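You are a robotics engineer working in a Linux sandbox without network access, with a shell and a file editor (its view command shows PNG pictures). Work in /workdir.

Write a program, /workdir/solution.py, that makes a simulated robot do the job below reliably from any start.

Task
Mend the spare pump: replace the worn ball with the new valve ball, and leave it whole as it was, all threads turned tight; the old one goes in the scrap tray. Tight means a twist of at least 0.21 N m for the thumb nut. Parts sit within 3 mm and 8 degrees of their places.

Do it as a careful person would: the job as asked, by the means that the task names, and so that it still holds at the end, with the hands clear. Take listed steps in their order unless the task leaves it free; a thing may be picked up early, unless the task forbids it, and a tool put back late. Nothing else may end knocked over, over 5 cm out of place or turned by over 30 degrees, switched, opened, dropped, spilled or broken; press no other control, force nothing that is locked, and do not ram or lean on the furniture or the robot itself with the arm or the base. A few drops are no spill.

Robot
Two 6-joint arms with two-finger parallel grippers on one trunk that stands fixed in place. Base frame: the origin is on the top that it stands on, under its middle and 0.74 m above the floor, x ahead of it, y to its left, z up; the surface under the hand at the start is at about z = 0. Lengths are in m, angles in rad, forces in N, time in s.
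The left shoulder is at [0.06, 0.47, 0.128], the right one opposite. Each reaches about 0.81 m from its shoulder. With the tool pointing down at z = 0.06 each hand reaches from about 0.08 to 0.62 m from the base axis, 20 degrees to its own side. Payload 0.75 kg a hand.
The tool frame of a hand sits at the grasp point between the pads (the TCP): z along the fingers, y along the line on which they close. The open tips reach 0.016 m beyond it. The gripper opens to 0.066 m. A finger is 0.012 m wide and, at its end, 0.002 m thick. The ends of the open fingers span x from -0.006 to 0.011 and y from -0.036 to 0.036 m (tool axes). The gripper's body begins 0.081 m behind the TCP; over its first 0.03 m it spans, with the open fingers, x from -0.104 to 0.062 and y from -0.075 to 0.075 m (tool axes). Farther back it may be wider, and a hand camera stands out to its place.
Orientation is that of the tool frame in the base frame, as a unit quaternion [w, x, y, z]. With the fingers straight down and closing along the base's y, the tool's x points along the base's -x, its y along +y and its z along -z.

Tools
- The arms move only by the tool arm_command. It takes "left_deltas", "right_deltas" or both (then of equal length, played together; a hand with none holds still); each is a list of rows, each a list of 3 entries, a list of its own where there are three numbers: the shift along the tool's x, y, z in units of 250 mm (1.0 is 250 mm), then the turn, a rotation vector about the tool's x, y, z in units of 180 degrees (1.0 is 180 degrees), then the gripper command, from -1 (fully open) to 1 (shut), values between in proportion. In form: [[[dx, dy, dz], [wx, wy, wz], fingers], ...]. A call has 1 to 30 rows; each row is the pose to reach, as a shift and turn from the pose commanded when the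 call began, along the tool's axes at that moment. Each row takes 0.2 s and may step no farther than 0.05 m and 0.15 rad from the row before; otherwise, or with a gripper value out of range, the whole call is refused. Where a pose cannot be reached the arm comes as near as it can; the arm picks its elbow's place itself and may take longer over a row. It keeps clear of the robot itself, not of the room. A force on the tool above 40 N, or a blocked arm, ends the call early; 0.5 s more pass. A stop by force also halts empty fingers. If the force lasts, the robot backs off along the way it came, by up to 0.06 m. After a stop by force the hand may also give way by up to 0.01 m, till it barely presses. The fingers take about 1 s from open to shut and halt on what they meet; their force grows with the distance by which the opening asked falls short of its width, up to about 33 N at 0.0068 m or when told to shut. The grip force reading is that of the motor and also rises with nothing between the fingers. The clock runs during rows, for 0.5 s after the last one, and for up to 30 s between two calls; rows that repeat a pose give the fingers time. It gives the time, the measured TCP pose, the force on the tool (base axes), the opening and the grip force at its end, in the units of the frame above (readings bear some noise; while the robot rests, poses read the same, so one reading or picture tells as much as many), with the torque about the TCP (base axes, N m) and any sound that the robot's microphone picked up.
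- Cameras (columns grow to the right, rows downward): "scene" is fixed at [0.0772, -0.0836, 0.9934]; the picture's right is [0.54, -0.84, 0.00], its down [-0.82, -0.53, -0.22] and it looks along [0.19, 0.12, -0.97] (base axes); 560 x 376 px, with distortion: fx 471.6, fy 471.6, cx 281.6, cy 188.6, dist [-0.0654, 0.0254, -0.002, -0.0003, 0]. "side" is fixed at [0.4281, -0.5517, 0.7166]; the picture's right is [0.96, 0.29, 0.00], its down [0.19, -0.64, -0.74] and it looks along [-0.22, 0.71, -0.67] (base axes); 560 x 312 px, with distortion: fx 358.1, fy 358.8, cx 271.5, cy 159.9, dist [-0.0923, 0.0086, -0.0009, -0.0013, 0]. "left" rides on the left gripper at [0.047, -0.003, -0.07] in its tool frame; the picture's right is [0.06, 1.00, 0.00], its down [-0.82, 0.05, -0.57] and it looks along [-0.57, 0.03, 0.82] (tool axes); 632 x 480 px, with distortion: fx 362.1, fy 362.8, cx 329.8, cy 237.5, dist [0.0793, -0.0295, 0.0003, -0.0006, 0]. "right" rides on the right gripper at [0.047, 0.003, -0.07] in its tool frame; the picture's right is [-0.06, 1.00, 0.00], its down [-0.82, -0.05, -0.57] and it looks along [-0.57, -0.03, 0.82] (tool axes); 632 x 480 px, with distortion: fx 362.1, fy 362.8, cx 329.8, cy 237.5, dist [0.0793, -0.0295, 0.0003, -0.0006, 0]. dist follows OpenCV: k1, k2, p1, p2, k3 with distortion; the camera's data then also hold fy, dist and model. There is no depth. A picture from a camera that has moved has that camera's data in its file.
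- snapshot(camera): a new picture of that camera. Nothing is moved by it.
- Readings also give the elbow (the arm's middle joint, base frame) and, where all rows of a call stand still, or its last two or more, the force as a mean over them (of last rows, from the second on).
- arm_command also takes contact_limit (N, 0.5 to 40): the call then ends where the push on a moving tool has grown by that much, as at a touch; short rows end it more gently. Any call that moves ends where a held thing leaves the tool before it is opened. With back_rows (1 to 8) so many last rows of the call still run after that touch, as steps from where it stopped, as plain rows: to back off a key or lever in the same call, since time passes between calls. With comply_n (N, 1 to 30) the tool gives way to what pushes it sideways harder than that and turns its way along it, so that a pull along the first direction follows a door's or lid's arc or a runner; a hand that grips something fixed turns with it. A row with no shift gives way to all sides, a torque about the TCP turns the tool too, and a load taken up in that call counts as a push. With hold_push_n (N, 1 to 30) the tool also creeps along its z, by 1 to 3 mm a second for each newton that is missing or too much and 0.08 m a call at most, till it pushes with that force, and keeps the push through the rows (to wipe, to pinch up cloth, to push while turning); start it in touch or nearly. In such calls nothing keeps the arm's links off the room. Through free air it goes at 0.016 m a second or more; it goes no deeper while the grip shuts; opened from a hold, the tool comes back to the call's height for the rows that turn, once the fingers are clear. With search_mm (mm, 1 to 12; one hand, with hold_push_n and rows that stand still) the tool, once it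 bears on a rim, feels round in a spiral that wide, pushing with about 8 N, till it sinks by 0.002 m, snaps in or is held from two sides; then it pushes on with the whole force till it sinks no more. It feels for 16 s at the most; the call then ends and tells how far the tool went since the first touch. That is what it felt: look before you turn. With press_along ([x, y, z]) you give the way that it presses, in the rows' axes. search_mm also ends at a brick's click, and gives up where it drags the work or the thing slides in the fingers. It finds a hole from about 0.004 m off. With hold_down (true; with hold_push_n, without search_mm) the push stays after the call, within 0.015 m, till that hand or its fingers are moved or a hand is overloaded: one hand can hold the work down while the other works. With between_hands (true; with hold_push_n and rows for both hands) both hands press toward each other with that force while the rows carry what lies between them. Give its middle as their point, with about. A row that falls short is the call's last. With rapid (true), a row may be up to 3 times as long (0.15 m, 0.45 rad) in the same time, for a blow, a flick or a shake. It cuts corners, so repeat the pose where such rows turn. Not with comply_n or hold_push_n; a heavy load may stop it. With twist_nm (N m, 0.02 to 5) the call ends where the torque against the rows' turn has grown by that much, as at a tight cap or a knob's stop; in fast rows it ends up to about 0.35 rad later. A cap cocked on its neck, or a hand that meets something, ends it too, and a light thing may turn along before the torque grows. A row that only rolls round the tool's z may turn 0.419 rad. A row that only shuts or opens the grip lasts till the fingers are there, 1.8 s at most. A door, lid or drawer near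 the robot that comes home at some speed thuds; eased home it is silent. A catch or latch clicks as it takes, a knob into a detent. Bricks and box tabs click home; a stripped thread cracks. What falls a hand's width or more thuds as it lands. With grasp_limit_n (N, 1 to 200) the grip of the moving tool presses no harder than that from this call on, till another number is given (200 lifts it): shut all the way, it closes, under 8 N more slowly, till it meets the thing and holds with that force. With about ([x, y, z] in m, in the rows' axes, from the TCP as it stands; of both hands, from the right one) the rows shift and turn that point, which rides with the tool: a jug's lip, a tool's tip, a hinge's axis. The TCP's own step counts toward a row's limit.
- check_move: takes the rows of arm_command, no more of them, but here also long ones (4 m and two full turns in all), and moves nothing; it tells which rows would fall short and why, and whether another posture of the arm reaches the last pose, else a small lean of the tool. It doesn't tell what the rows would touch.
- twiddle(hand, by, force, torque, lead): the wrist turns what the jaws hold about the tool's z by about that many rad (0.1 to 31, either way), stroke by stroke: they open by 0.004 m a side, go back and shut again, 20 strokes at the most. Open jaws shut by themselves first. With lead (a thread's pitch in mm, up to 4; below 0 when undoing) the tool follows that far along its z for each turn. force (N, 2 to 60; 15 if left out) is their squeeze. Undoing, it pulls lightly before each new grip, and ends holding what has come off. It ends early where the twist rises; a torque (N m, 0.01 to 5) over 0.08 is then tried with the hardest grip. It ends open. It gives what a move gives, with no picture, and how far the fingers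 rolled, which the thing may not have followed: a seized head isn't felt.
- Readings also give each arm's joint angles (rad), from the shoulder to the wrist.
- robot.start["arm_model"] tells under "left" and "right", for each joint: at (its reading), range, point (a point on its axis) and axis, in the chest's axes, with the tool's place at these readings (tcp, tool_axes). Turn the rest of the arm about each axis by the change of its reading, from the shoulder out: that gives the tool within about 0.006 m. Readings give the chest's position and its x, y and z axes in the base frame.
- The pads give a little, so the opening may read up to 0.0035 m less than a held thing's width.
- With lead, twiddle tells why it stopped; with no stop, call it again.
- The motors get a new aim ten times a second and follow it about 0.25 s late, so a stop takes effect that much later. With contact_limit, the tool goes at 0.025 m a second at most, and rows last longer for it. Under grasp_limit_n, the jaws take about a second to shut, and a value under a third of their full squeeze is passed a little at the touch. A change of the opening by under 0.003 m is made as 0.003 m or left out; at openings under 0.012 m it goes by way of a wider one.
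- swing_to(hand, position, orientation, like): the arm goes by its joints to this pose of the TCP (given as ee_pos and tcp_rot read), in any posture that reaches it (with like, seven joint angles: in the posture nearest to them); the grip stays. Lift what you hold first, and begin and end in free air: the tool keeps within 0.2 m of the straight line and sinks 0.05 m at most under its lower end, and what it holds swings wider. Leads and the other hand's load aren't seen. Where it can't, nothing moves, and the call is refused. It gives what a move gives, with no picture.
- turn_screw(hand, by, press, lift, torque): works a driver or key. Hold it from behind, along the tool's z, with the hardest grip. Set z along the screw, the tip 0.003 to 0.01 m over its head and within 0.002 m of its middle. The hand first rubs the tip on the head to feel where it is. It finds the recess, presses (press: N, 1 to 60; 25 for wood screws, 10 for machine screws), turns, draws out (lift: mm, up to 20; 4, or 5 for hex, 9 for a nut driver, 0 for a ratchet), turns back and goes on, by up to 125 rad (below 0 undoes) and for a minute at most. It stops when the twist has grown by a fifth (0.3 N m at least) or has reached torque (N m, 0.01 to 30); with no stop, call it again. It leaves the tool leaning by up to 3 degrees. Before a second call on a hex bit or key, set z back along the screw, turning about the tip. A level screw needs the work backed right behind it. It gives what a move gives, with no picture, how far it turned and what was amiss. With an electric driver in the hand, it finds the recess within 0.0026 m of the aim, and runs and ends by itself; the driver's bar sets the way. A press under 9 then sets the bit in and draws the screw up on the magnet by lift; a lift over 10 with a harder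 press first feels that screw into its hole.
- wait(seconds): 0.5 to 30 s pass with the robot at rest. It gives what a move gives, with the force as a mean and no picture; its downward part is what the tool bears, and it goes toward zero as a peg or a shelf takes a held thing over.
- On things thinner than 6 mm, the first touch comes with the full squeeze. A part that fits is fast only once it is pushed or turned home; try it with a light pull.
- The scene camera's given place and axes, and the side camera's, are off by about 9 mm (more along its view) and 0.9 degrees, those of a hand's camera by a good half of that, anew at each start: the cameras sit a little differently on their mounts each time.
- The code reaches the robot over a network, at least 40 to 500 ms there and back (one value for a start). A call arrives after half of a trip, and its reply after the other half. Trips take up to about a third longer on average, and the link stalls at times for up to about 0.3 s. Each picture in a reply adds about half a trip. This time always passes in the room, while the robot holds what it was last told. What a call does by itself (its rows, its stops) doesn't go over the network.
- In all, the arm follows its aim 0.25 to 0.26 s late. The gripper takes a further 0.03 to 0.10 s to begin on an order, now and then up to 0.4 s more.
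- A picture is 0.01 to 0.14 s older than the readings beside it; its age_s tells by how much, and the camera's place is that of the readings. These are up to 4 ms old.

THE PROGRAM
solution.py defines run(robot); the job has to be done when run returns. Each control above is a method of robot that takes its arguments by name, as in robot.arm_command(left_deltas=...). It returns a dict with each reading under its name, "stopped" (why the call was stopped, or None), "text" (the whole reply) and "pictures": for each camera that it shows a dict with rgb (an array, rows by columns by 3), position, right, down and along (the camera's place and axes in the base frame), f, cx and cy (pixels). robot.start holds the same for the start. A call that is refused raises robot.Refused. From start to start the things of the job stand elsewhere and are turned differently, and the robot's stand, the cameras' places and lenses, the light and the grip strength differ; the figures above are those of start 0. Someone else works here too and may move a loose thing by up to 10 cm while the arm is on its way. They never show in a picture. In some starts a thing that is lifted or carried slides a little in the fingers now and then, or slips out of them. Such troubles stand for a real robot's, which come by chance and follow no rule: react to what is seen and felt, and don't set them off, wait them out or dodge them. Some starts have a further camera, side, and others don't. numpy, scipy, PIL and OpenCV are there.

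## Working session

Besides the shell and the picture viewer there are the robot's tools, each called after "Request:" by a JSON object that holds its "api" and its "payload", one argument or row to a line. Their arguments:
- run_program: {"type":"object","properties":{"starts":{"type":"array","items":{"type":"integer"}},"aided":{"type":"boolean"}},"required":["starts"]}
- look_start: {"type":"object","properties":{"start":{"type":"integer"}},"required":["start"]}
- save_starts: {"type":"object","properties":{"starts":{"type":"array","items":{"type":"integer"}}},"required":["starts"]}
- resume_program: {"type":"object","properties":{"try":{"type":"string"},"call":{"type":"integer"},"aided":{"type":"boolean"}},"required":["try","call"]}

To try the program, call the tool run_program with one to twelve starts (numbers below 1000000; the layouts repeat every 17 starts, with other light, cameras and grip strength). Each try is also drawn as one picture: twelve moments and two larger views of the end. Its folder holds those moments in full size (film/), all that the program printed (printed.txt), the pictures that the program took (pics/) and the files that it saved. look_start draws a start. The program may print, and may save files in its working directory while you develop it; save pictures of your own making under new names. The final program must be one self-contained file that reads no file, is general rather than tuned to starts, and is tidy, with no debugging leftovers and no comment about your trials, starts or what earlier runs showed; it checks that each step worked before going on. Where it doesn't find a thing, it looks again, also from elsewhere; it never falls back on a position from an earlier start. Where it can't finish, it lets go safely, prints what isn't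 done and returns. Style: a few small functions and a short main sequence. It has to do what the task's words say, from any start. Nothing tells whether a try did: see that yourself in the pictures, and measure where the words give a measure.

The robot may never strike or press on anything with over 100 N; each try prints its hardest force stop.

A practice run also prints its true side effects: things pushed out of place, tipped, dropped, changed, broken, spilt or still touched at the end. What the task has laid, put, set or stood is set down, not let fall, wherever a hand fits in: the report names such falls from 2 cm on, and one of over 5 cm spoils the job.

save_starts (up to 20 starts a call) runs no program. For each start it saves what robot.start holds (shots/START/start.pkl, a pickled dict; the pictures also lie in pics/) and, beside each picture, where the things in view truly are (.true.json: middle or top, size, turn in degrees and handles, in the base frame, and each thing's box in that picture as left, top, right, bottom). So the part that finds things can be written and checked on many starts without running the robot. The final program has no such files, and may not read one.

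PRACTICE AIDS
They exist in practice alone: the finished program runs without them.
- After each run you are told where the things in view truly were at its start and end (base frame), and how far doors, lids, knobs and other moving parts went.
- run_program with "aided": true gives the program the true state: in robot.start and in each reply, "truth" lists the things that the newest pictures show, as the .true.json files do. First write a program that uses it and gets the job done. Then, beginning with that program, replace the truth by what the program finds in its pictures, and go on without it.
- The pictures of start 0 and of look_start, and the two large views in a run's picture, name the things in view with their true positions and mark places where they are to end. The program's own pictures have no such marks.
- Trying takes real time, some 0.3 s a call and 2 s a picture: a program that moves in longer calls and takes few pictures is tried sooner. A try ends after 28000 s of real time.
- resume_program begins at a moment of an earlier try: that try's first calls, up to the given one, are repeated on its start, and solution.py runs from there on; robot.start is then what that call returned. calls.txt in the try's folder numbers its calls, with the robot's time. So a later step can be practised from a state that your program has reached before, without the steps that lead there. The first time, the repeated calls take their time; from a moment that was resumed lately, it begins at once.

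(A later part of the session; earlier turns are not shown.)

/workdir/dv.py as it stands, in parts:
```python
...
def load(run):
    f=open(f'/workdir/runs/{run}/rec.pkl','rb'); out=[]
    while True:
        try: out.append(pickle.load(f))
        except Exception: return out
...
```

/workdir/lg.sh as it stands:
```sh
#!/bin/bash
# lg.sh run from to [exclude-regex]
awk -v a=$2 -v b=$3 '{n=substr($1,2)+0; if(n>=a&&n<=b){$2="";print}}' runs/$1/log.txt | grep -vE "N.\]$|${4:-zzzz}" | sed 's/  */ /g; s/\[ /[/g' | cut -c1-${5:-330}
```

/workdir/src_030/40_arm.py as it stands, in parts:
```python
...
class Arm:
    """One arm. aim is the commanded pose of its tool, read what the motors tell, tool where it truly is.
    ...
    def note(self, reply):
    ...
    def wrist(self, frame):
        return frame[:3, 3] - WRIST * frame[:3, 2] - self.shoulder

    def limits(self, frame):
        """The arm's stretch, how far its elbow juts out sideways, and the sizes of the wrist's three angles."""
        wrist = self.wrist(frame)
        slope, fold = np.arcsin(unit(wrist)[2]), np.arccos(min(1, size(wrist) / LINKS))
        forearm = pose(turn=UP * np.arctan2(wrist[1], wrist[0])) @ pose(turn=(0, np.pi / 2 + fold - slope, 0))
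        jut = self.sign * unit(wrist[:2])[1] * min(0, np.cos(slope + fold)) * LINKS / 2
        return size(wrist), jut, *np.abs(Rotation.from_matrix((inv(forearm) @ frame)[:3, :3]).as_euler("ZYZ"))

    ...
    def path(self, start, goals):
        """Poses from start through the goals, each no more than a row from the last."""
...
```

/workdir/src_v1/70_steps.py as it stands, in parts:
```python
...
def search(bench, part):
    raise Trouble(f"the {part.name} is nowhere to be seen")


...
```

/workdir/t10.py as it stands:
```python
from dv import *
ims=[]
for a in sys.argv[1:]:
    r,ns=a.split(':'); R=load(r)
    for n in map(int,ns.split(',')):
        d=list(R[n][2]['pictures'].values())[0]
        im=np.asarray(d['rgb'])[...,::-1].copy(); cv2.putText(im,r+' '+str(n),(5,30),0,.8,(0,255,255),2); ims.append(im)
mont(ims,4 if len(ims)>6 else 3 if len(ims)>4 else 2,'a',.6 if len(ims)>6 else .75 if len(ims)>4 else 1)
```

Request:
{"api": "run_program", "payload": {
  "starts": [229,231,232,233,234,235,236,237,238,239,240,241]
}}

```text
start 229: the program ran to its end; ended at 190 s after 122 calls; force stops 0; side effects: none; picture: runs/031_start229/film.png
truly, at the start (base frame, m): valve ball middle [0.36, 0.009, 0.011], turned -64.0 degrees; manifold middle [0.235, 0.01, 0.122], turned -90.0 degrees; thumb nut middle [0.235, 0.12, 0.11], turned -90.0 degrees; thumb nut middle [0.235, -0.1, 0.11], turned -90.0 degrees; pump scrap top [0.271, 0.222, 0.004], turned 19.0 degrees; scrap tray middle [0.271, 0.222, 0.015], turned 19.0 degrees; leaflet middle [0.541, -0.01, 0.133], turned -79.0 degrees; ball rest middle [0.315, -0.24, 0.006], turned -90.0 degrees; sealed spares carton middle [0.595, -0.355, 0.015], turned -94.0 degrees; painted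 swatch middle [0.615, -0.51, 0.009], turned -120.0 degrees
truly, at the end (base frame, m): valve ball middle [0.36, 0.009, 0.011], turned -64.0 degrees; manifold middle [0.235, 0.01, 0.122], turned -90.0 degrees; thumb nut middle [0.153, 0.332, 0.014], turned 111.0 degrees; thumb nut middle [0.235, -0.1, 0.11], turned -90.0 degrees; pump scrap top [0.272, 0.223, 0.004], turned 19.0 degrees; ball rest middle [0.315, -0.24, 0.006], turned -90.0 degrees; scrap tray middle [0.272, 0.223, 0.015], turned 19.0 degrees; sealed spares carton middle [0.595, 0.375, 0.015], turned -84.0 degrees; sealed spares carton middle [0.595, -0.355, 0.015], turned -94.0 degrees; sealed lacquer tin middle [0.605, 0.54, 0.039], turned -45.0 degrees; painted swatch middle [0.615, -0.51, 0.009], turned -120.0 degrees
Mishap: the left nut slipped out of the fingers.
Mishap: the left arm was stopped: out of reach.
Mishap: the left arm was stopped: out of reach.
Mishap: the left arm was stopped: out of reach.
Stopped: the left arm was stopped: out of reach. Not done: take off the left nut; take off the right nut; take off the manifold; single out the worn ball; take off the cage; scrap the worn ball; put on the new ball; cage in the new ball; put on the other cage; put on the manifold; screw on the left nut; screw on the right nut; screw on the left nut.
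wall 274 cpu 22 09:46:50

start 231: the program ran to its end; ended at 785 s after 594 calls; force stops 0; side effects: none; picture: runs/031_start231/film.png
truly, at the start (base frame, m): valve ball middle [0.447, -0.164, 0.011], turned 161.0 degrees; manifold middle [0.285, -0.04, 0.122], turned -90.0 degrees; thumb nut middle [0.285, 0.07, 0.11], turned -90.0 degrees; thumb nut middle [0.285, -0.15, 0.11], turned -90.0 degrees; pump scrap top [0.392, 0.197, 0.004], turned -147.0 degrees; scrap tray middle [0.392, 0.197, 0.015], turned -147.0 degrees; ball rest middle [0.365, -0.29, 0.006], turned -90.0 degrees; leaflet middle [0.6, -0.042, 0.133], turned -87.0 degrees
truly, at the end (base frame, m): valve ball middle [0.285, -0.085, 0.108], turned 131.0 degrees; manifold middle [0.285, -0.039, 0.122], turned -91.0 degrees; thumb nut middle [0.285, 0.07, 0.11], turned -142.0 degrees; thumb nut middle [0.285, -0.15, 0.11], turned -112.0 degrees; worn ball middle [0.392, 0.194, 0.015], turned 61.0 degrees; pump scrap top [0.392, 0.196, 0.004], turned -147.0 degrees; ball rest middle [0.365, -0.29, 0.006], turned -90.0 degrees; scrap tray middle [0.392, 0.196, 0.015], turned -147.0 degrees; sealed spares carton middle [0.645, -0.405, 0.015], turned -94.0 degrees; sealed lacquer tin middle [0.655, 0.49, 0.039], turned -45.0 degrees
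The pump is mended.
wall 1122 cpu 44 10:00:33

start 232: the program ran to its end; ended at 984 s after 399 calls; force stops 0; side effects: pump nut0 on the floor; picture: runs/031_start232/film.png
truly, at the start (base frame, m): valve ball middle [0.175, -0.164, 0.011], turned -114.0 degrees; manifold middle [0.285, -0.04, 0.122], turned -90.0 degrees; thumb nut middle [0.285, 0.07, 0.11], turned -90.0 degrees; thumb nut middle [0.285, -0.15, 0.11], turned -90.0 degrees; pump scrap top [0.322, 0.16, 0.004], turned -2.0 degrees; scrap tray middle [0.322, 0.16, 0.015], turned -2.0 degrees; ball rest middle [0.365, -0.29, 0.006], turned -90.0 degrees; leaflet middle [0.566, -0.029, 0.133], turned -71.0 degrees
truly, at the end (base frame, m): valve ball middle [0.175, -0.164, 0.011], turned -114.0 degrees; manifold middle [0.285, -0.04, 0.122], turned -90.0 degrees; thumb nut middle [-0.806, -0.042, -0.727], turned -62.0 degrees; thumb nut middle [0.256, -0.279, 0.012], turned -167.0 degrees; pump scrap top [0.325, 0.161, 0.004], turned 0.0 degrees; ball rest middle [0.365, -0.29, 0.006], turned -90.0 degrees; scrap tray middle [0.325, 0.161, 0.015], turned 0.0 degrees; sealed spares carton middle [0.645, -0.405, 0.015], turned -94.0 degrees; sealed lacquer tin middle [0.655, 0.49, 0.039], turned -45.0 degrees
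Mishap: the left nut slipped out of the fingers.
Mishap: the left nut is stuck.
Mishap: there is no room for a hand round the right nut.
Mishap: there is no room for a hand round the right nut.
Stopped: the right nut is nowhere to be seen. Not done: take off the right nut; take off the manifold; single out the worn ball; take off the cage; scrap the worn ball; put on the new ball; cage in the new ball; put on the other cage; put on the manifold; screw on the left nut; screw on the right nut; screw on the left nut.
wall 1104 cpu 111 10:01:05

start 233: the program ran to its end; ended at 848 s after 618 calls; force stops 0; side effects: none; picture: runs/031_start233/film.png
truly, at the start (base frame, m): valve ball middle [0.29, -0.056, 0.011], turned 47.0 degrees; manifold middle [0.185, -0.04, 0.122], turned -90.0 degrees; thumb nut middle [0.185, 0.07, 0.11], turned -90.0 degrees; thumb nut middle [0.185, -0.15, 0.11], turned -90.0 degrees; pump scrap top [0.299, 0.252, 0.004], turned -81.0 degrees; leaflet middle [0.472, -0.098, 0.133], turned -96.0 degrees; scrap tray middle [0.299, 0.252, 0.015], turned -81.0 degrees; ball rest middle [0.265, -0.29, 0.006], turned -90.0 degrees
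truly, at the end (base frame, m): valve ball middle [0.185, -0.085, 0.108], turned -24.0 degrees; manifold middle [0.184, -0.039, 0.122], turned -90.0 degrees; thumb nut middle [0.185, 0.07, 0.11], turned 43.0 degrees; thumb nut middle [0.185, -0.15, 0.11], turned -101.0 degrees; worn ball middle [0.293, 0.248, 0.015], turned -6.0 degrees; pump scrap top [0.3, 0.252, 0.004], turned -81.0 degrees; ball rest middle [0.265, -0.29, 0.006], turned -90.0 degrees; scrap tray middle [0.3, 0.252, 0.015], turned -81.0 degrees; sealed spares carton middle [0.545, -0.405, 0.015], turned -94.0 degrees; sealed lacquer tin middle [0.555, 0.49, 0.039], turned -45.0 degrees; sealed spares carton middle [0.545, 0.325, 0.015], turned -84.0 degrees; painted swatch middle [0.565, -0.56, 0.009], turned -120.0 degrees; leaflet middle [0.472, -0.098, 0.133], turned -96.0 degrees
The pump is mended.
wall 1193 cpu 50 10:01:44

start 234: the program ran to its end; ended at 853 s after 611 calls; force stops 0; side effects: none; picture: runs/031_start234/film.png
truly, at the start (base frame, m): valve ball middle [0.09, -0.025, 0.011], turned 23.0 degrees; manifold middle [0.235, 0.06, 0.122], turned -90.0 degrees; thumb nut middle [0.235, 0.17, 0.11], turned -90.0 degrees; thumb nut middle [0.235, -0.05, 0.11], turned -90.0 degrees; pump scrap top [0.304, 0.279, 0.004], turned 7.0 degrees; scrap tray middle [0.304, 0.279, 0.015], turned 7.0 degrees; leaflet middle [0.503, 0.088, 0.133], turned -85.0 degrees; ball rest middle [0.315, -0.19, 0.006], turned -90.0 degrees; painted swatch middle [0.615, -0.46, 0.009], turned -120.0 degrees
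truly, at the end (base frame, m): valve ball middle [0.235, 0.015, 0.108], turned 161.0 degrees; manifold middle [0.236, 0.059, 0.122], turned -90.0 degrees; thumb nut middle [0.235, 0.17, 0.11], turned -158.0 degrees; thumb nut middle [0.235, -0.05, 0.11], turned -105.0 degrees; worn ball middle [0.308, 0.283, 0.015], turned 67.0 degrees; pump scrap top [0.307, 0.276, 0.004], turned 7.0 degrees; scrap tray middle [0.307, 0.276, 0.015], turned 7.0 degrees; ball rest middle [0.315, -0.19, 0.006], turned -90.0 degrees; sealed spares carton middle [0.595, 0.425, 0.015], turned -84.0 degrees; sealed spares carton middle [0.595, -0.305, 0.015], turned -94.0 degrees; painted swatch middle [0.615, -0.46, 0.009], turned -120.0 degrees; sealed lacquer tin middle [0.605, 0.59, 0.039], turned -45.0 degrees; leaflet middle [0.503, 0.088, 0.133], turned -85.0 degrees
The pump is mended.
wall 1186 cpu 49 10:01:38

start 235: the program ran to its end; ended at 1112 s after 618 calls; force stops 0; side effects: none; picture: runs/031_start235/film.png
truly, at the start (base frame, m): valve ball middle [0.298, -0.095, 0.011], turned 169.0 degrees; manifold middle [0.185, -0.04, 0.122], turned -90.0 degrees; thumb nut middle [0.185, 0.07, 0.11], turned -90.0 degrees; thumb nut middle [0.185, -0.15, 0.11], turned -90.0 degrees; pump scrap top [0.166, 0.222, 0.004], turned 177.0 degrees; leaflet middle [0.495, -0.078, 0.133], turned -93.0 degrees; ball rest middle [0.265, -0.29, 0.006], turned -90.0 degrees; scrap tray middle [0.166, 0.222, 0.015], turned 177.0 degrees
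truly, at the end (base frame, m): valve ball middle [0.185, -0.085, 0.108], turned 92.0 degrees; manifold middle [0.186, -0.04, 0.122], turned -90.0 degrees; thumb nut middle [0.185, 0.07, 0.11], turned -135.0 degrees; thumb nut middle [0.185, -0.15, 0.11], turned -103.0 degrees; worn ball middle [0.158, 0.218, 0.015], turned 73.0 degrees; pump scrap top [0.166, 0.221, 0.004], turned 177.0 degrees; ball rest middle [0.265, -0.29, 0.006], turned -90.0 degrees; scrap tray middle [0.166, 0.221, 0.015], turned 177.0 degrees; sealed lacquer tin middle [0.555, 0.49, 0.039], turned -45.0 degrees; sealed spares carton middle [0.545, -0.405, 0.015], turned -94.0 degrees; sealed spares carton middle [0.545, 0.325, 0.015], turned -84.0 degrees; painted swatch middle [0.565, -0.56, 0.009], turned -120.0 degrees; leaflet middle [0.495, -0.078, 0.133], turned -93.0 degrees
The pump is mended.
wall 1421 cpu 58 10:05:32

start 236: the program ran to its end; ended at 840 s after 624 calls; force stops 0; side effects: none; picture: runs/031_start236/film.png
truly, at the start (base frame, m): valve ball middle [0.274, 0.118, 0.011], turned 132.0 degrees; manifold middle [0.135, 0.01, 0.122], turned -90.0 degrees; thumb nut middle [0.135, 0.12, 0.11], turned -90.0 degrees; thumb nut middle [0.135, -0.1, 0.11], turned -90.0 degrees; pump scrap top [0.084, 0.193, 0.004], turned -158.0 degrees; leaflet middle [0.412, -0.002, 0.133], turned -80.0 degrees; scrap tray middle [0.084, 0.193, 0.015], turned -158.0 degrees; sealed spares carton middle [0.495, -0.355, 0.015], turned -94.0 degrees; painted swatch middle [0.515, -0.51, 0.009], turned -120.0 degrees; sealed spares carton middle [0.495, 0.375, 0.015], turned -84.0 degrees; ball rest middle [0.215, -0.24, 0.006], turned -90.0 degrees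; sealed lacquer tin middle [0.505, -0.74, 0.039], turned -113.0 degrees
truly, at the end (base frame, m): valve ball middle [0.135, -0.036, 0.108], turned -21.0 degrees; manifold middle [0.136, 0.01, 0.122], turned -90.0 degrees; thumb nut middle [0.135, 0.12, 0.11], turned -112.0 degrees; thumb nut middle [0.135, -0.1, 0.11], turned -105.0 degrees; worn ball middle [0.082, 0.193, 0.015], turned -68.0 degrees; pump scrap top [0.084, 0.191, 0.004], turned -158.0 degrees; ball rest middle [0.215, -0.24, 0.006], turned -90.0 degrees; sealed spares carton middle [0.495, 0.375, 0.015], turned -84.0 degrees; sealed spares carton middle [0.495, -0.355, 0.015], turned -94.0 degrees; sealed lacquer tin middle [0.505, 0.54, 0.039], turned -45.0 degrees; painted swatch middle [0.515, -0.51, 0.009], turned -120.0 degrees; scrap tray middle [0.084, 0.191, 0.015], turned -158.0 degrees
The pump is mended.
wall 1136 cpu 49 10:01:38

start 237: the program ran to its end; ended at 950 s after 681 calls; force stops 0; side effects: none; picture: runs/031_start237/film.png
truly, at the start (base frame, m): valve ball middle [0.267, -0.15, 0.011], turned -164.0 degrees; manifold middle [0.185, -0.04, 0.122], turned -90.0 degrees; thumb nut middle [0.185, 0.07, 0.11], turned -90.0 degrees; thumb nut middle [0.185, -0.15, 0.11], turned -90.0 degrees; pump scrap top [0.214, 0.192, 0.004], turned -21.0 degrees; leaflet middle [0.487, -0.096, 0.133], turned -94.0 degrees; ball rest middle [0.265, -0.29, 0.006], turned -90.0 degrees; scrap tray middle [0.214, 0.192, 0.015], turned -21.0 degrees; sealed spares carton middle [0.545, -0.405, 0.015], turned -94.0 degrees
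truly, at the end (base frame, m): valve ball middle [0.184, -0.085, 0.108], turned 114.0 degrees; manifold middle [0.184, -0.04, 0.122], turned -90.0 degrees; thumb nut middle [0.185, 0.07, 0.11], turned -113.0 degrees; thumb nut middle [0.185, -0.15, 0.11], turned -130.0 degrees; worn ball middle [0.213, 0.196, 0.015], turned 50.0 degrees; pump scrap top [0.214, 0.192, 0.004], turned -21.0 degrees; ball rest middle [0.266, -0.29, 0.006], turned -91.0 degrees; scrap tray middle [0.214, 0.192, 0.015], turned -21.0 degrees; sealed lacquer tin middle [0.555, 0.49, 0.039], turned -45.0 degrees; sealed spares carton middle [0.545, -0.405, 0.015], turned -94.0 degrees; sealed spares carton middle [0.545, 0.325, 0.015], turned -84.0 degrees; painted swatch middle [0.565, -0.56, 0.009], turned -120.0 degrees; leaflet middle [0.487, -0.096, 0.133], turned -94.0 degrees
Mishap: the right nut slipped out of the fingers.
Mishap: the right nut is not where it was put.
The pump is mended.
wall 1261 cpu 65 10:03:40

start 238: the program ran to its end; ended at 1050 s after 731 calls; force stops 0; side effects: none; picture: runs/031_start238/film.png
truly, at the start (base frame, m): valve ball middle [0.373, 0.061, 0.011], turned 163.0 degrees; manifold middle [0.285, 0.01, 0.122], turned -90.0 degrees; thumb nut middle [0.285, 0.12, 0.11], turned -90.0 degrees; thumb nut middle [0.285, -0.1, 0.11], turned -90.0 degrees; pump scrap top [0.26, 0.187, 0.004], turned -161.0 degrees; scrap tray middle [0.26, 0.187, 0.015], turned -161.0 degrees; ball rest middle [0.365, -0.24, 0.006], turned -90.0 degrees; leaflet middle [0.586, 0.027, 0.133], turned -83.0 degrees
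truly, at the end (base frame, m): valve ball middle [0.285, -0.035, 0.108], turned -131.0 degrees; manifold middle [0.285, 0.011, 0.122], turned -90.0 degrees; thumb nut middle [0.285, 0.12, 0.11], turned -137.0 degrees; thumb nut middle [0.285, -0.1, 0.11], turned 23.0 degrees; worn ball middle [0.261, 0.183, 0.015], turned -101.0 degrees; pump scrap top [0.26, 0.186, 0.004], turned -161.0 degrees; ball rest middle [0.365, -0.24, 0.006], turned -90.0 degrees; scrap tray middle [0.26, 0.186, 0.015], turned -161.0 degrees; sealed spares carton middle [0.645, -0.355, 0.015], turned -94.0 degrees; sealed spares carton middle [0.645, 0.375, 0.015], turned -84.0 degrees
Mishap: the manifold slipped out of the fingers.
Mishap: the right nut slipped out of the fingers.
Mishap: the right nut slipped out of the fingers.
The pump is mended.
wall 1386 cpu 93 10:05:23

start 239: the program ran to its end; ended at 1076 s after 724 calls; force stops 0; side effects: none; picture: runs/031_start239/film.png
truly, at the start (base frame, m): valve ball middle [0.384, -0.111, 0.011], turned 86.0 degrees; manifold middle [0.285, -0.04, 0.122], turned -90.0 degrees; thumb nut middle [0.285, 0.07, 0.11], turned -90.0 degrees; thumb nut middle [0.285, -0.15, 0.11], turned -90.0 degrees; pump scrap top [0.373, 0.185, 0.004], turned -109.0 degrees; scrap tray middle [0.373, 0.185, 0.015], turned -109.0 degrees; ball rest middle [0.365, -0.29, 0.006], turned -90.0 degrees; leaflet middle [0.595, -0.003, 0.133], turned -83.0 degrees
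truly, at the end (base frame, m): valve ball middle [0.285, -0.085, 0.108], turned 9.0 degrees; manifold middle [0.285, -0.039, 0.122], turned -90.0 degrees; thumb nut middle [0.285, 0.07, 0.11], turned 39.0 degrees; thumb nut middle [0.285, -0.15, 0.11], turned -104.0 degrees; worn ball middle [0.372, 0.187, 0.015], turned 95.0 degrees; pump scrap top [0.373, 0.185, 0.004], turned -109.0 degrees; ball rest middle [0.365, -0.29, 0.006], turned -90.0 degrees; scrap tray middle [0.373, 0.185, 0.015], turned -109.0 degrees; sealed spares carton middle [0.645, -0.405, 0.015], turned -94.0 degrees; sealed lacquer tin middle [0.655, 0.49, 0.039], turned -45.0 degrees
Mishap: the left nut slipped out of the fingers.
Mishap: the manifold slipped out of the fingers.
Mishap: the manifold does not go into its place.
The pump is mended.
wall 1462 cpu 103 10:06:42

start 240: the program ran to its end; ended at 869 s after 603 calls; force stops 0; side effects: none; picture: runs/031_start240/film.png
truly, at the start (base frame, m): valve ball middle [0.379, 0.056, 0.011], turned -167.0 degrees; manifold middle [0.285, -0.04, 0.122], turned -90.0 degrees; thumb nut middle [0.285, 0.07, 0.11], turned -90.0 degrees; thumb nut middle [0.285, -0.15, 0.11], turned -90.0 degrees; pump scrap top [0.321, 0.213, 0.004], turned 69.0 degrees; scrap tray middle [0.321, 0.213, 0.015], turned 69.0 degrees; leaflet middle [0.55, -0.064, 0.133], turned -97.0 degrees; ball rest middle [0.365, -0.29, 0.006], turned -90.0 degrees
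truly, at the end (base frame, m): valve ball middle [0.285, -0.085, 0.108], turned -88.0 degrees; manifold middle [0.284, -0.041, 0.122], turned -90.0 degrees; thumb nut middle [0.285, 0.07, 0.11], turned -144.0 degrees; thumb nut middle [0.285, -0.15, 0.11], turned -111.0 degrees; worn ball middle [0.316, 0.214, 0.015], turned 109.0 degrees; pump scrap top [0.322, 0.212, 0.004], turned 69.0 degrees; ball rest middle [0.365, -0.29, 0.006], turned -90.0 degrees; scrap tray middle [0.322, 0.212, 0.015], turned 69.0 degrees; sealed spares carton middle [0.645, -0.405, 0.015], turned -94.0 degrees; sealed lacquer tin middle [0.655, 0.49, 0.039], turned -45.0 degrees
The pump is mended.
wall 1180 cpu 70 10:02:19

start 241: the program ran to its end; ended at 1240 s after 688 calls; force stops 0; side effects: none; picture: runs/031_start241/film.png
truly, at the start (base frame, m): valve ball middle [0.195, -0.158, 0.011], turned -2.0 degrees; manifold middle [0.285, -0.04, 0.122], turned -90.0 degrees; thumb nut middle [0.285, 0.07, 0.11], turned -90.0 degrees; thumb nut middle [0.285, -0.15, 0.11], turned -90.0 degrees; pump scrap top [0.32, 0.238, 0.004], turned -71.0 degrees; ball rest middle [0.365, -0.29, 0.006], turned -90.0 degrees; scrap tray middle [0.32, 0.238, 0.015], turned -71.0 degrees; leaflet middle [0.603, -0.008, 0.133], turned -86.0 degrees
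truly, at the end (base frame, m): valve ball middle [0.285, -0.085, 0.108], turned 87.0 degrees; manifold middle [0.286, -0.039, 0.122], turned -90.0 degrees; thumb nut middle [0.285, 0.07, 0.11], turned -138.0 degrees; thumb nut middle [0.285, -0.15, 0.11], turned -99.0 degrees; worn ball middle [0.325, 0.237, 0.015], turned 141.0 degrees; pump scrap top [0.321, 0.238, 0.004], turned -71.0 degrees; ball rest middle [0.365, -0.29, 0.006], turned -90.0 degrees; scrap tray middle [0.321, 0.238, 0.015], turned -71.0 degrees; sealed spares carton middle [0.645, -0.405, 0.015], turned -94.0 degrees; sealed lacquer tin middle [0.655, 0.49, 0.039], turned -45.0 degrees
Mishap: the manifold does not go into its place.
Mishap: the manifold does not go into its place.
The pump is mended.
wall 1572 cpu 54 10:08:31
```

```bash
cd /workdir && ./lg.sh 031_start229 60 122 ' fit |settle|lower|flip| err ' 250; python3 t10.py 031_start229:$(grep -E "spot left nut|found" runs/031_start229/log.txt | awk '{print substr($1,2)}' | awk '$1>65' | head -6 | paste -sd,)
```

```text
#61 stroke l z131.7 lag -1,1,-10 f 0,-2,0 tq 0.03 w 26.3
#62 grip l z131.7 lag -1,1,-10 f 2,-2,-0 tq -0.01 w 26.3
#62 lift 0.0,0.0,0.0 0.0,0.0,0.0 l z131.7 lag -1,1,-10 f 2,-2,-0 tq -0.01 w 26.3
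#63 lift 0.0,-0.1,-0.4 -0.2,-0.0,0.0 l z132.1 lag -1,1,-14 f 1,-2,-4 tq -0.02 w 26.3
#64 lift -0.1,-0.3,-2.8 -0.3,-0.0,0.0 l z134.5 lag -1,1,-16 f 0,-2,-4 tq -0.01 w 26.3
#65 lift -0.0,-0.5,-6.0 -0.5,-0.2,-0.2 l z137.7 lag -1,1,-16 f 2,-3,-4 tq -0.04 w 26.3
#66 lift 0.2,-0.9,-11.2 -0.9,-0.4,-0.1 l z142.9 lag -1,2,-18 f -0,1,-3 tq -0.02 w 26.3
#66 free manifold [('left', array([0.1 , 0.205]), -30, np.float64(-0.0))]
#66 free left nut [('left', array([0.3 , 0.365]), 0, np.float64(0.031))]
#67 hold -0.4,0.4,-0.7 1.6,-0.8,-0.0 [-0.0017 0.0275 -0.9996 -0.0006 -0.0005 0.025 ]
#67 free manifold [('left', array([0.1 , 0.205]), -30, np.float64(-0.0))]
#67 free left nut [('left', array([0.3 , 0.365]), 0, np.float64(0.031))]
#67 plan left nut left 2.4 [1. -1. 5.]
#68 arm_command ['heard: thud', 'stopped in row 6 (left hand): the held thing left the tool; the commanded pose is now the measured one']
#68 MISHAP the left nut slipped out of the fingers
#70 free manifold [('left', array([0.1 , 0.205]), -30, np.float64(-0.0))]
#70 free left nut [('left', array([0.3 , 0.365]), 0, np.float64(0.031))]
#73 recognised left nut 0.5
#73 found left nut NOT SEEN
#75 recognised left nut 0.5
#75 found left nut NOT SEEN
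#77 recognised left nut 0.5
#77 found left nut NOT SEEN
#79 recognised left nut 0.9791947733230206
#79 found left nut [-93.7 321.4 12.3] tilt [53.3 20.9] yaw 21.4
#79 plan left nut left 31.8 [-13. 34. 74.]
#81 recognised left nut 0.8708095924171764
#81 spot left nut [-97. 328.7 10.2] tilt [53.8 19.7] yaw 20.1
#83 spot left nut [-97.3 327.8 10.4] tilt [53.8 19.6] yaw 20.0
#87 arm_command ["left hand out of reach, approached as far as the arm can: row 1 (row 1: the arm would meet the robot's body; short by 0.004 m and 0.0 rad)"]
#87 MISHAP the left arm was stopped: out of reach
#89 free manifold [('right', array([0.1 , -0.205]), 30, np.float64(0.002))]
#89 free left nut [('left', array([0.09 , 0.205]), 0, np.float64(0.032))]
#89 plan left nut left 45.7 [-12. 34. 72.]
#91 spot left nut [-96.9 328.7 10. ] tilt [53.8 19.8] yaw 20.2
#93 spot left nut [-96.9 328. 10.4] tilt [53.8 19.7] yaw 20.1
#98 arm_command ["left hand out of reach, approached as far as the arm can: row 1 (row 1: the arm would meet the robot's body; short by 0.003 m and 0.0 rad)"]
#98 MISHAP the left arm was stopped: out of reach
#100 free manifold [('right', array([0.1 , -0.205]), 30, np.float64(0.002))]
#100 free left nut [('left', array([0.09 , 0.205]), 0, np.float64(0.032))]
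#100 plan left nut left 53.4 [-12. 34. -108.]
#103 spot left nut [-97.6 328.2 11.8] tilt [53.7 19.9] yaw 20.3
#105 spot left nut [-97.6 327.6 12.3] tilt [53.8 19.6] yaw 20.0
#109 arm_command ["left hand out of reach, approached as far as the arm can: row 1 (row 1: the arm would meet the robot's body; short by 0.004 m and 0.0 rad)"]
#109 MISHAP the left arm was stopped: out of reach
#112 free manifold [('right', array([0.1 , -0.205]), 30, np.float64(0.002))]
#112 free left nut [('left', array([0.09 , 0.205]), 0, np.float64(0.032))]
#112 plan left nut left 57.3 [-12. 34. 72.]
#114 spot left nut [-97. 328.7 10. ] tilt [53.8 19.7] yaw 20.1
#116 spot left nut [-96.9 327.7 10.5] tilt [53.8 19.7] yaw 20.2
#120 arm_command ["left hand out of reach, approached as far as the arm can: row 1 (row 1: the arm would meet the robot's body; short by 0.004 m and 0.0 rad)"]
```

```bash
cd /workdir && ./lg.sh 031_start232 58 400 ' fit |settle|lower|flip| err |loose|stroke|recognised|NOT SEEN| lift ' 170
```

```text
#60 grip l z130.8 lag 0,1,-13 f -0,0,-2 tq 0.02 w 26.2
#63 free manifold [('right', array([0.48 , -0.365]), 15, np.float64(-0.0))]
#63 free left nut [('left', array([0.17 , 0.205]), 0, np.float64(0.03))]
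#64 hold -0.5,0.4,-0.1 0.5,-0.7,-0.0 [0.0031 0.0126 -0.9999 -0.0008 -0.0002 0.0247]
#64 free manifold [('right', array([0.48 , -0.365]), 15, np.float64(-0.0))]
#64 free left nut [('left', array([0.17 , 0.205]), 0, np.float64(0.03))]
#64 plan left nut left 2.7 [0. -1. -6.]
#65 arm_command ['heard: thud, thud', 'stopped in row 15 (left hand): the held thing left the tool; the commanded pose is now the measured one']
#65 MISHAP the left nut slipped out of the fingers
#66 arm_command ['heard: thud']
#67 free manifold [('right', array([0.48 , -0.365]), 15, np.float64(-0.0))]
#67 free left nut [('left', array([0.17 , 0.205]), 0, np.float64(0.03))]
#123 DROP detour 0.003787700971534358
#126 DROP detour 0.0020202208061236293
#135 DROP detour 0.002984362967482612
#138 DROP detour 0.0019237586170698373
#144 found left nut [10.2 -98.2 93.2] tilt [1.6 -1.9] yaw 0.7
#144 plan left nut right 13.9 [0. -0. 6.]
#146 spot left nut [5.1 -104.8 100.5] tilt [-2.7 -3.4] yaw 0.7
#148 spot left nut [6.1 -103.7 99.1] tilt [-2.5 -3.2] yaw 0.7
#156 spot left nut [5. -105.1 97.5] tilt [1.3 1.6] yaw 0.7
#157 grip r z124.4 lag -2,-1,-0 f -1,-2,3 tq 0.01 w 27.2
#161 MISHAP the left nut is stuck
#163 plan left nut right 12.6 [-0. 0. -145.]
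#165 spot left nut [-0.5 -110.4 98.4] tilt [1.2 1.5] yaw 0.7
#167 spot left nut [-0.4 -110.2 98.4] tilt [0.8 0.9] yaw 0.6
#207 grip r z131.3 lag -3,-2,-9 f 0,-0,0 tq 0.02 w 26.2
#210 free manifold [('right', array([0.48, -0.37]), 15, np.float64(-0.0))]
#210 free left nut [('left', array([0.17 , 0.205]), 0, np.float64(0.03))]
#211 hold 0.6,-0.8,0.8 0.5,3.4,-0.0 [-0.038 0.0054 -0.9993 0.0009 -0.0001 0.0261]
#211 free manifold [('right', array([0.48, -0.37]), 15, np.float64(-0.0))]
#211 free left nut [('right', array([0.25 , -0.285]), 0, np.float64(0.025))]
#211 plan left nut right 2.7 [0. -2. -47.]
#214 hold -0.1,-0.0,0.1 -0.0,0.1,0.0 [-0.0401 0.0051 -0.9992 0.0008 -0.0001 0.0262]
#223 open r z25.3 lag -1,-1,0 f -1,-1,0 tq 0.02 w 40.3
#225 spot left nut [-28.9 -237.7 -2. ] tilt [0.5 0. ] yaw 136.0
#227 plan right nut right 6.7 [0. -0. 20.]
#270 found right nut [-29.7 -17.8 5.5] tilt [-4. 52.7] yaw 93.8
#270 MISHAP there is no room for a hand round the right nut
#272 free manifold [('right', array([0.48 , -0.365]), 15, np.float64(-0.0))]
#272 free right nut [('right', array([0.415, -0.155]), 0, np.float64(0.02))]
#306 found right nut [-30.2 -19.5 6.2] tilt [-4.7 52.7] yaw 94.5
#306 MISHAP there is no room for a hand round the right nut
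#308 free manifold [('right', array([0.48 , -0.365]), 15, np.float64(-0.0))]
#308 free right nut [('right', array([0.415, -0.155]), 0, np.float64(0.019))]
#392 DROP detour 0.019840174819517276
#397 DROP detour 0.0014673589537022025
```

```bash
cd /workdir && cat > t51.py <<'P'
import glob,re,numpy as np,pickle,os
from dv import load
cache=pickle.load(open('tmp_slips.pkl','rb')) if os.path.exists('tmp_slips.pkl') else {}
for f in sorted(glob.glob('runs/0[1-9]*/log.txt')):
    run=f[5:-8]
    if int(run[:3])<13 or run in cache: continue
    L=open(f).read().split('\n'); ev=[]; R=None
    pump=[l for l in L if re.match(r'#\d+ \S+ pump ',l)]
    for i,l in enumerate(L):
        m=re.match(r'#(\d+) (\S+) MISHAP the (.*) slipped',l)
        if not m or not pump: continue
        R=R or load(run); n=int(m[1]); name=m[3]
        if n>=len(R) or R[n][0]!='arm_command': continue
        side='left' if 'left_deltas' in R[n][1] else 'right'; p=np.array(R[n][2][side+'_ee_pos'])
        inj=any(re.search(r'DROP (?!detour)',x) for x in L[max(0,i-5):i])
        P=np.array(re.findall(r'-?\d*\.\d+',pump[-1].split('pump')[1])[:2],float)
        fd=next((x for x in L[i:] if re.search(f'found {name} \[',x)),None)
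        q=None if fd is None else P+np.array(fd.split('[')[1].split(']')[0].split(),float)[:2]/1000
        tilt=None if fd is None else fd.split('tilt')[1].split('yaw')[0]
        ev.append((n,name,inj,p,q,tilt))
    cache[run]=ev
pickle.dump(cache,open('tmp_slips.pkl','wb'))
for kind in('nut','cage','ball','manifold'):
    E=sorted([(e[3][2],r,e) for r in cache for e in cache[r] if e[1].endswith(kind)],key=lambda x:x[0])
    print(kind,' '.join(f"{'i' if e[2] else 'N'}{z*1000:.0f}:{'?' if e[4] is None else round(np.linalg.norm(e[4]-e[3][:2])*1000)}" for z,r,e in E))
P
OMP_NUM_THREADS=1 timeout 570 python3 t51.py
```

```text
nut N43:3 N54:393 N56:55 N125:53 N136:92 N191:50 N209:42 N217:165 N218:274 N219:217 N220:25 N221:63 N223:189 N230:262
cage 
ball 
manifold N181:4 N181:5 N204:7/workdir/t51.py:17: SyntaxWarning: invalid escape sequence '\['
  fd=next((x for x in L[i:] if re.search(f'found {name} \[',x)),None)
```

View /workdir/view/a.jpg

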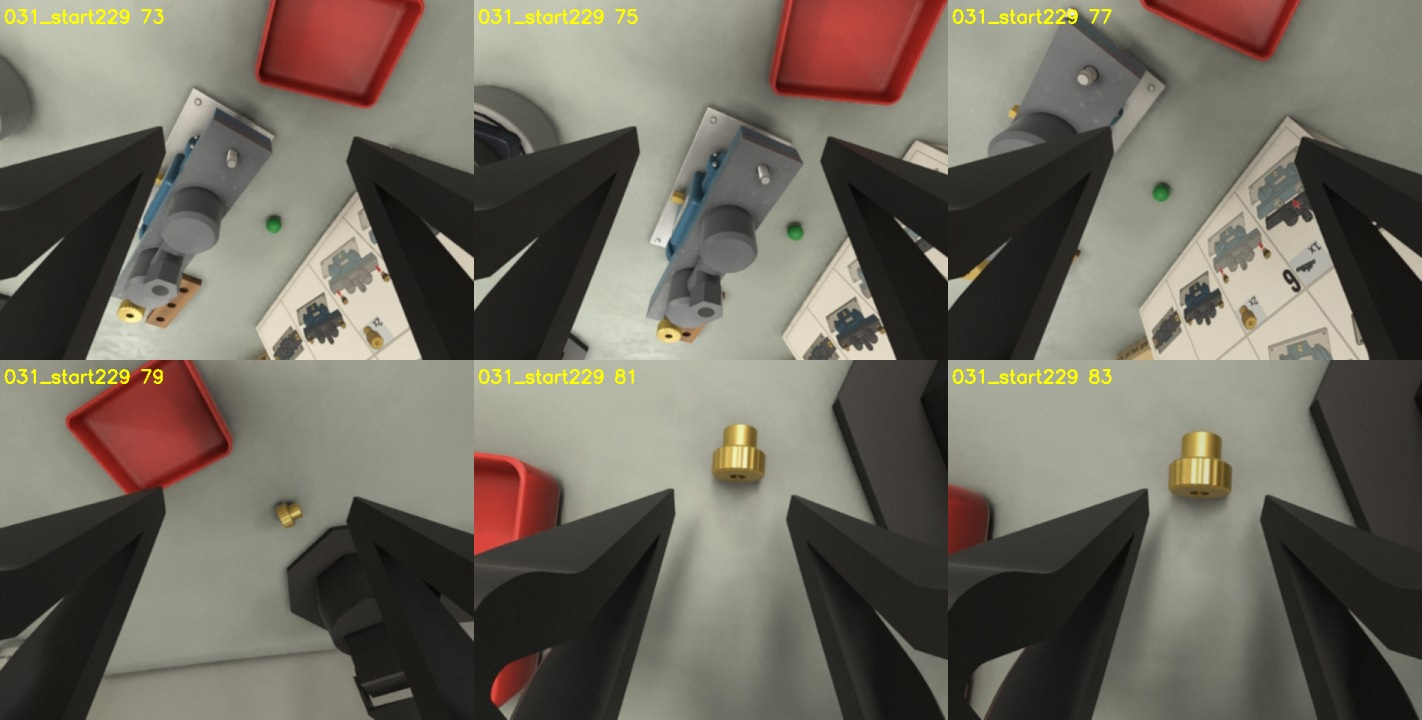

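```bash
cd /workdir && ./lg.sh 031_start229 83 88 ' fit |flip| err ' 150;  ./lg.sh 031_start229 95 99 ' fit |flip| err ' 150; ./lg.sh 031_start229 107 110 ' fit |flip| err ' 150; python3 - <<'P'
from dv import *
R=load('031_start229')
for n in (85,86,87,97,98,108,109): print(n,np.array(R[n][1]['left_deltas'][-1][0])*250,R[n][2]['left_ee_pos'],R[n][2]['left_joint angles'],R[n][2]['stopped'])
print(R[87][2]['text'][:900])
P
grep -h "meet the robot" runs/0*/log.txt | wc -l; grep -l "meet the robot" runs/0*/log.txt
```

```text
#83 spot left nut [-97.3 327.8 10.4] tilt [53.8 19.6] yaw 20.0
#83 settle -9.6,-4.9,-13.9 -0.3,0.6,-0.1 l z47.3 lag 1,1,2 f 0,0,2 tq -0.05 w 40.5
#84 settle -2.9,-1.3,-2.1 -0.3,0.5,-0.2 l z35.5 lag 2,1,1 f 1,0,1 tq -0.03 w 40.5
#85 settle -0.0,0.0,-1.3 -0.3,0.1,0.2 l z34.7 lag 1,1,0 f -0,1,1 tq -0.02 w 40.5
#85 settle -6.8,-2.4,-10.8 -0.3,0.1,0.2 l z34.7 lag 1,1,0 f -0,1,1 tq -0.02 w 40.5
#86 settle -1.1,-0.6,-2.7 -0.3,0.2,-0.0 l z26.6 lag 1,1,1 f 1,1,2 tq -0.07 w 40.5
#86 settle -5.7,-2.2,-9.1 -0.3,0.2,-0.0 l z26.6 lag 1,1,1 f 1,1,2 tq -0.07 w 40.5
#87 arm_command ["left hand out of reach, approached as far as the arm can: row 1 (row 1: the arm would meet the robot's body; short by 0.004 m and 0.
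#87 MISHAP the left arm was stopped: out of reach
#95 settle 1.3,0.8,0.1 -0.3,0.1,0.2 l z33.7 lag 1,2,-0 f 1,0,1 tq -0.05 w 40.5
#95 settle -5.3,-1.5,-9.6 -0.3,0.1,0.2 l z33.7 lag 1,2,-0 f 1,0,1 tq -0.05 w 40.5
#96 settle -2.6,-0.0,-3.0 -0.3,0.4,0.1 l z27.1 lag 2,2,1 f 0,0,1 tq -0.02 w 40.5
#97 settle -3.5,-0.8,-6.9 -0.1,-0.0,-0.3 l z24.6 lag 1,1,0 f 0,-1,2 tq -0.03 w 40.5
#98 arm_command ["left hand out of reach, approached as far as the arm can: row 1 (row 1: the arm would meet the robot's body; short by 0.003 m and 0.
#98 MISHAP the left arm was stopped: out of reach
#107 settle -1.2,-0.6,-3.7 -0.2,0.1,-0.3 l z29.4 lag 2,0,1 f 1,-0,1 tq -0.07 w 40.5
#107 settle -5.7,-2.2,-10.1 -0.2,0.1,-0.3 l z29.4 lag 2,0,1 f 1,-0,1 tq -0.07 w 40.5
#108 settle -1.9,-0.3,-4.2 -0.4,0.2,0.2 l z23.5 lag 3,0,4 f 1,-1,3 tq -0.06 w 40.5
#109 arm_command ["left hand out of reach, approached as far as the arm can: row 1 (row 1: the arm would meet the robot's body; short by 0.004 m and 0
#109 MISHAP the left arm was stopped: out of reach
85 [ 2.0717 -0.1188  1.4499] [0.1709, 0.344, 0.0323] [0.372, -0.044, 0.0, 2.512, 0.429, 1.187, 0.459] None
86 [-0.2363  0.1955 10.4216] [0.1652, 0.3422, 0.0242] [0.387, -0.028, 0.0, 2.536, 0.449, 1.143, 0.45] None
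87 [-0.1811  0.0087  8.7697] [0.1616, 0.3406, 0.0188] [0.396, -0.016, 0.0, 2.55, 0.461, 1.117, 0.443] None
97 [0.3274 0.744  3.0687] [0.1632, 0.3409, 0.0222] [0.401, -0.04, 0.0, 2.55, 0.452, 1.119, 0.466] None
98 [-0.7596  0.4265  6.1792] [0.1631, 0.3412, 0.0193] [0.403, -0.033, 0.0, 2.555, 0.454, 1.103, 0.464] None
108 [ 0.5619 -0.0529  9.4067] [0.161, 0.34, 0.0211] [0.412, -0.037, 0.0, 2.553, 0.454, 1.115, -2.677] None
109 [ 0.6717 -0.3505  3.5988] [0.1604, 0.3401, 0.02] [0.412, -0.033, 0.0, 2.555, 0.456, 1.11, -2.679] None
time: 138.5
left_ee_pos: [0.1616, 0.3406, 0.0188]
left_tcp_rot: [-0.294, -0.171, 0.938, -0.058]
left_force: [1.1, 0.1, 1.0]
left_ft_torque: [0.02, 0.1, -0.04]
left_gripper_width: 0.0405
left_grip_force: 0.1
left_joint angles: [0.396, -0.016, 0.0, 2.55, 0.461, 1.117, 0.443]
left_elbow: [0.111, 0.4488, 0.429]
left hand out of reach, approached as far as the arm can: row 1 (row 1: the arm would meet the robot's body; short by 0.004 m and 0.0 rad)
right_ee_pos: [0.28, -0.4229, 0.2674]
right_tcp_rot: [-0.005, 0.002, 1.0, 0.0]
right_force: [0.8, 0.7, 1.1]
right_ft_torque: [0.01, 0.04, 0.0]
right_gripper_width: 0.0659
right_grip_force: 0.1
right_joint angles: [0.209, -0.426, 0.0, 1.861, 0.002, 1.719, 0.213]
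right_elbow: [-0.0079, -0.4848, 0.4261]
left joints allow a turn about the tool's z of: [2.967, -0.175]
chest position: [-0.0001, -0.0002, 0.1279]
chest axes: [[1.0, 0.0, 0.0], [0.0, 1.0, 0.
11
runs/015_start131/log.txt
runs/016_start126/log.txt
runs/031_start229/log.txt
```

```bash
cd /workdir && cat > t52.py <<'P'
from dv import *
import re
for run in ('015_start131','016_start126','031_start229'):
    if not os.path.exists(f'runs/{run}/rec.pkl'): print(run,'no rec'); continue
    R=load(run); rob=type('R',(),dict(start=R[0]))
    for n in re.findall(r'#(\d+) .*meet the robot',open(f'runs/{run}/log.txt').read()):
        n=int(n); side='left' if 'left_deltas' in R[n][1] else 'right'; a=Arm(rob,side); a.note(R[n][2])
        print(run,n,side,a.read[:3,3],np.array(a.limits(a.read)),a.wrist(a.read),a.joints)
P
python3 t52.py; grep -h "meet the robot" runs/015_start131/log.txt runs/016_start126/log.txt | cut -c1-220; python3 - <<'P'
from dv import *
R=load('031_start229'); m=R[0]['arm_model']['left']
for k in m: print(k,m[k])
P
```

```text
015_start131 82 right [ 0.1349 -0.0513  0.0793] [ 0.4339 -0.      0.6098  1.183   1.2461] [-0.0312  0.4155  0.1209] [1.646, 0.33, 0.0, 1.744, -0.614, 1.175, -1.239]
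016_start126 343 right [ 0.1841 -0.5188  0.0298] [0.2764 0.     0.046  1.4108 0.0326] [ 0.2602 -0.0821  0.0445] [-0.307, 0.136, 0.0, 2.391, -0.045, 1.391, 0.033]
016_start126 344 right [ 0.184  -0.519   0.0303] [0.2767 0.     0.0467 1.4138 0.0323] [ 0.2603 -0.0824  0.0447] [-0.307, 0.134, 0.0, 2.391, -0.045, 1.395, 0.031]
016_start126 345 right [ 0.184  -0.519   0.0305] [0.2767 0.     0.0467 1.4146 0.0322] [ 0.2603 -0.0824  0.0449] [-0.307, 0.133, 0.0, 2.389, -0.045, 1.395, 0.031]
016_start126 346 right [ 0.184  -0.519   0.0307] [0.2768 0.     0.0467 1.4154 0.0322] [ 0.2603 -0.0824  0.0451] [-0.307, 0.133, 0.0, 2.389, -0.045, 1.395, 0.031]
016_start126 347 right [ 0.1841 -0.5191  0.0308] [0.2767 0.     0.0464 1.4147 0.0332] [ 0.2601 -0.0826  0.0455] [-0.307, 0.133, 0.0, 2.389, -0.045, 1.396, 0.031]
016_start126 348 right [ 0.184  -0.5191  0.0309] [0.2766 0.     0.0464 1.415  0.0331] [ 0.26   -0.0826  0.0456] [-0.307, 0.133, 0.0, 2.389, -0.045, 1.396, 0.031]
031_start229 87 left [0.1616 0.3406 0.0188] [ 0.2323 -0.      0.4552  1.1379  0.457 ] [ 0.2082 -0.0873  0.0549] [0.396, -0.016, 0.0, 2.55, 0.461, 1.117, 0.443]
031_start229 98 left [0.1631 0.3412 0.0193] [ 0.231  -0.      0.4473  1.1259  0.4747] [ 0.2058 -0.0873  0.058 ] [0.403, -0.033, 0.0, 2.555, 0.454, 1.103, 0.464]
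031_start229 109 left [0.1604 0.3401 0.02  ] [ 0.231  -0.      0.4497  1.1339  2.6663] [ 0.2051 -0.0893  0.0577] [0.412, -0.033, 0.0, 2.555, 0.456, 1.11, -2.679]
031_start229 120 left [0.1627 0.3404 0.0195] [ 0.2315 -0.      0.4426  1.125   0.4812] [ 0.2051 -0.0898  0.0589] [0.412, -0.037, 0.0, 2.555, 0.45, 1.101, 0.468]
#82 133.5 arm_command ["right hand out of reach, approached as far as the arm can: row 1 (row 1: the arm would meet the robot's body; short by 0.004 m and 0.0 rad)", 'stops so far: 1, the hardest at 47 N', 'stopped in ro
#343 487.0 arm_command ["right hand out of reach, approached as far as the arm can: row 1 (row 1: the arm would meet the robot's body; short by 0.028 m and 0.0 rad)"]
#344 487.9 arm_command ["right hand out of reach, approached as far as the arm can: row 1 (row 1: the arm would meet the robot's body; short by 0.039 m and 0.0 rad)"]
#345 488.8 arm_command ["right hand out of reach, approached as far as the arm can: row 1 (row 1: the arm would meet the robot's body; short by 0.038 m and 0.0 rad)"]
#346 489.6 arm_command ["right hand out of reach, approached as far as the arm can: row 1 (row 1: the arm would meet the robot's body; short by 0.038 m and 0.0 rad)"]
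#347 490.6 arm_command ["right hand out of reach, approached as far as the arm can: row 1 (row 1: the arm would meet the robot's body; short by 0.037 m and 0.0 rad)"]
#348 491.5 arm_command ["right hand out of reach, approached as far as the arm can: row 1 (row 1: the arm would meet the robot's body; short by 0.038 m and 0.0 rad)"]
at [0.87581, 0.17261, 0.0, 1.08071, -0.00244, 1.89805, 0.87616]
range [[-3.05433, 3.05433], [-1.81514, 1.22173], [0.0, 0.0], [0.03491, 3.10669], [-3.05433, 3.05433], [-1.8326, 2.19911], [-3.05433, 3.05433]]
point [[0.06, 0.47, -0.048], [0.06, 0.47, 0.0], [0.06, 0.47, 0.0], [0.1306, 0.3854, 0.2853], [0.2522, 0.2394, 0.3478], [0.3131, 0.1665, 0.379], [0.3126, 0.1674, 0.2743]]
axis [[0.0, 0.0, -1.0], [0.7681, 0.6404, 0.0], [0.0, 0.0, 0.0], [0.7681, 0.6404, 0.0], [-0.6084, 0.7297, -0.3122], [0.7676, 0.641, 0.0023], [0.0045, -0.009, 1.0]]
slides [False, False, False, False, False, False, False]
tcp [0.3123, 0.1682, 0.1793]
tool_axes [[-1.0, -0.0018, 0.0037], [-0.0018, 1.0, 0.009], [-0.0037, 0.009, -1.0]]
```

```bash
cd /workdir && grep -n "MISHAP" runs/031_start241/log.txt runs/031_start239/log.txt | cut -c1-120; ./lg.sh 031_start241 362 450 ' fit |flip|settle|free|lift| lower ' 150 | sed 's/\[-\?0\.[0-9]* .*0\.0[0-9]*\]//'
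```

```text
runs/031_start241/log.txt:478:#381 689.9 MISHAP the manifold does not go into its place
runs/031_start241/log.txt:526:#413 743.3 MISHAP the manifold does not go into its place
runs/031_start239/log.txt:60:#68 115.4 MISHAP the left nut slipped out of the fingers
runs/031_start239/log.txt:519:#188 307.8 MISHAP the manifold slipped out of the fingers
runs/031_start239/log.txt:1154:#431 638.9 MISHAP the manifold does not go into its place
#377 hold 0.0,0.1,0.0 -0.1,0.1,-0.0 
#377 stuck manifold [0.6 0.5 91.8] tilt [-0.2 -0.5] yaw 0.0
#378 arm_command ['the right tool went since the first touch: [-0.0023, 0.0004, -0.0019]']
#379 hold 1.6,3.4,-1.6 -3.5,1.4,-0.6 [-0.0207 -0.0684 -0.9974 0.0008 0.0038 0.065 ]
#379 stuck manifold [-2.5 0.6 90.9] tilt [0.6 -0.8] yaw -0.0
#380 arm_command ['the right tool went since the first touch: [-0.0004, 0.0, -0.0012]']
#381 hold 0.4,-0.8,-1.6 0.7,0.5,-0.7 
#381 stuck manifold [-1.9 0.4 91.5] tilt [-0.4 -0.6] yaw -0.0
#381 MISHAP the manifold does not go into its place
#384 hold -1.8,-0.1,0.1 0.1,-1.8,-0.2 
#384 plan manifold right 16.1 [-3. 0. -64.]
#387 hold 0.0,-0.0,-0.1 0.0,0.1,-0.0 
#387 err right 2.9,-11.7,-0.3 0.6,1.6,-3.2
#390 hold 0.0,-0.1,0.0 0.0,0.0,0.0 
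#390 err right 2.6,-10.9,0.3 0.7,1.7,-3.3
#390 held manifold [0. 0.4 142.4] tilt [0.6 1.2] yaw -0.0
#397 hold 0.0,-0.0,-0.0 0.0,0.0,-0.0 
#397 err right 2.7,-10.3,0.5 0.8,1.7,-3.4
#397 held manifold [-0.9 -0. 131.2] tilt [0.1 0. ] yaw -0.2
#409 hold 2.6,-0.5,-0.1 0.6,2.7,0.4 
#409 stuck manifold [-1.8 -0.3 121.8] tilt [2.3 -0.1] yaw -0.4
#410 arm_command ['the right tool went since the first touch: [0.0001, 0.0013, -0.0074]', 'stopped in row 5 (right hand): it sank and bears again, or 
#411 hold 0.2,-1.2,-0.5 1.3,0.3,-0.0 
#411 stuck manifold [-1.9 1.4 115.2] tilt [2.6 -0.2] yaw -0.6
#412 arm_command ['the right tool went since the first touch: [-0.0001, 0.0014, -0.0057]', 'stopped in row 5 (right hand): it sank and bears again, or
#413 hold -0.4,-2.7,-1.0 3.0,-0.4,0.2 
#413 stuck manifold [-1.4 0.9 110.4] tilt [1.9 2.3] yaw -1.4
#413 MISHAP the manifold does not go into its place
#415 plan manifold right 5.5 [2. -3. -82.]
#417 hold -0.1,-0.1,-0.0 0.1,0.0,0.0 
#426 open r z62.2 lag -1,-1,-3 f -1,2,8 tq 0.03 w 41.5
#428 spot manifold [-146.1 69.4 0.3] tilt [1.1 0.4] yaw 0.5
#430 plan manifold right 6.5 [0. -0. -80.]
#432 spot manifold [-147.3 69.4 1.8] tilt [1.3 0.1] yaw 0.6
#434 spot manifold [-146.5 69.4 2. ] tilt [1.3 0.2] yaw 0.5
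#439 spot manifold [-146. 69.7 1.4] tilt [1.2 0.3] yaw 0.5
#440 grip r z67.2 lag -0,-1,-3 f 0,-1,9 tq -0.04 w 29.3
#441 hold 0.2,-0.7,0.5 -0.0,0.0,0.1 
#441 plan manifold right 25.7 [0. -1. -62.]
#444 hold 0.0,0.2,0.0 -0.2,0.0,-0.0 
#444 err right 5.5,-10.4,-0.7 0.5,2.1,-2.7
#449 hold 0.0,-0.0,0.0 0.0,0.0,0.0 
#449 err right 4.9,-9.6,0.4 0.6,2.2,-2.7
#449 held manifold [-1.2 -0.5 140.5] tilt [-0. 0.4] yaw 0.0
```

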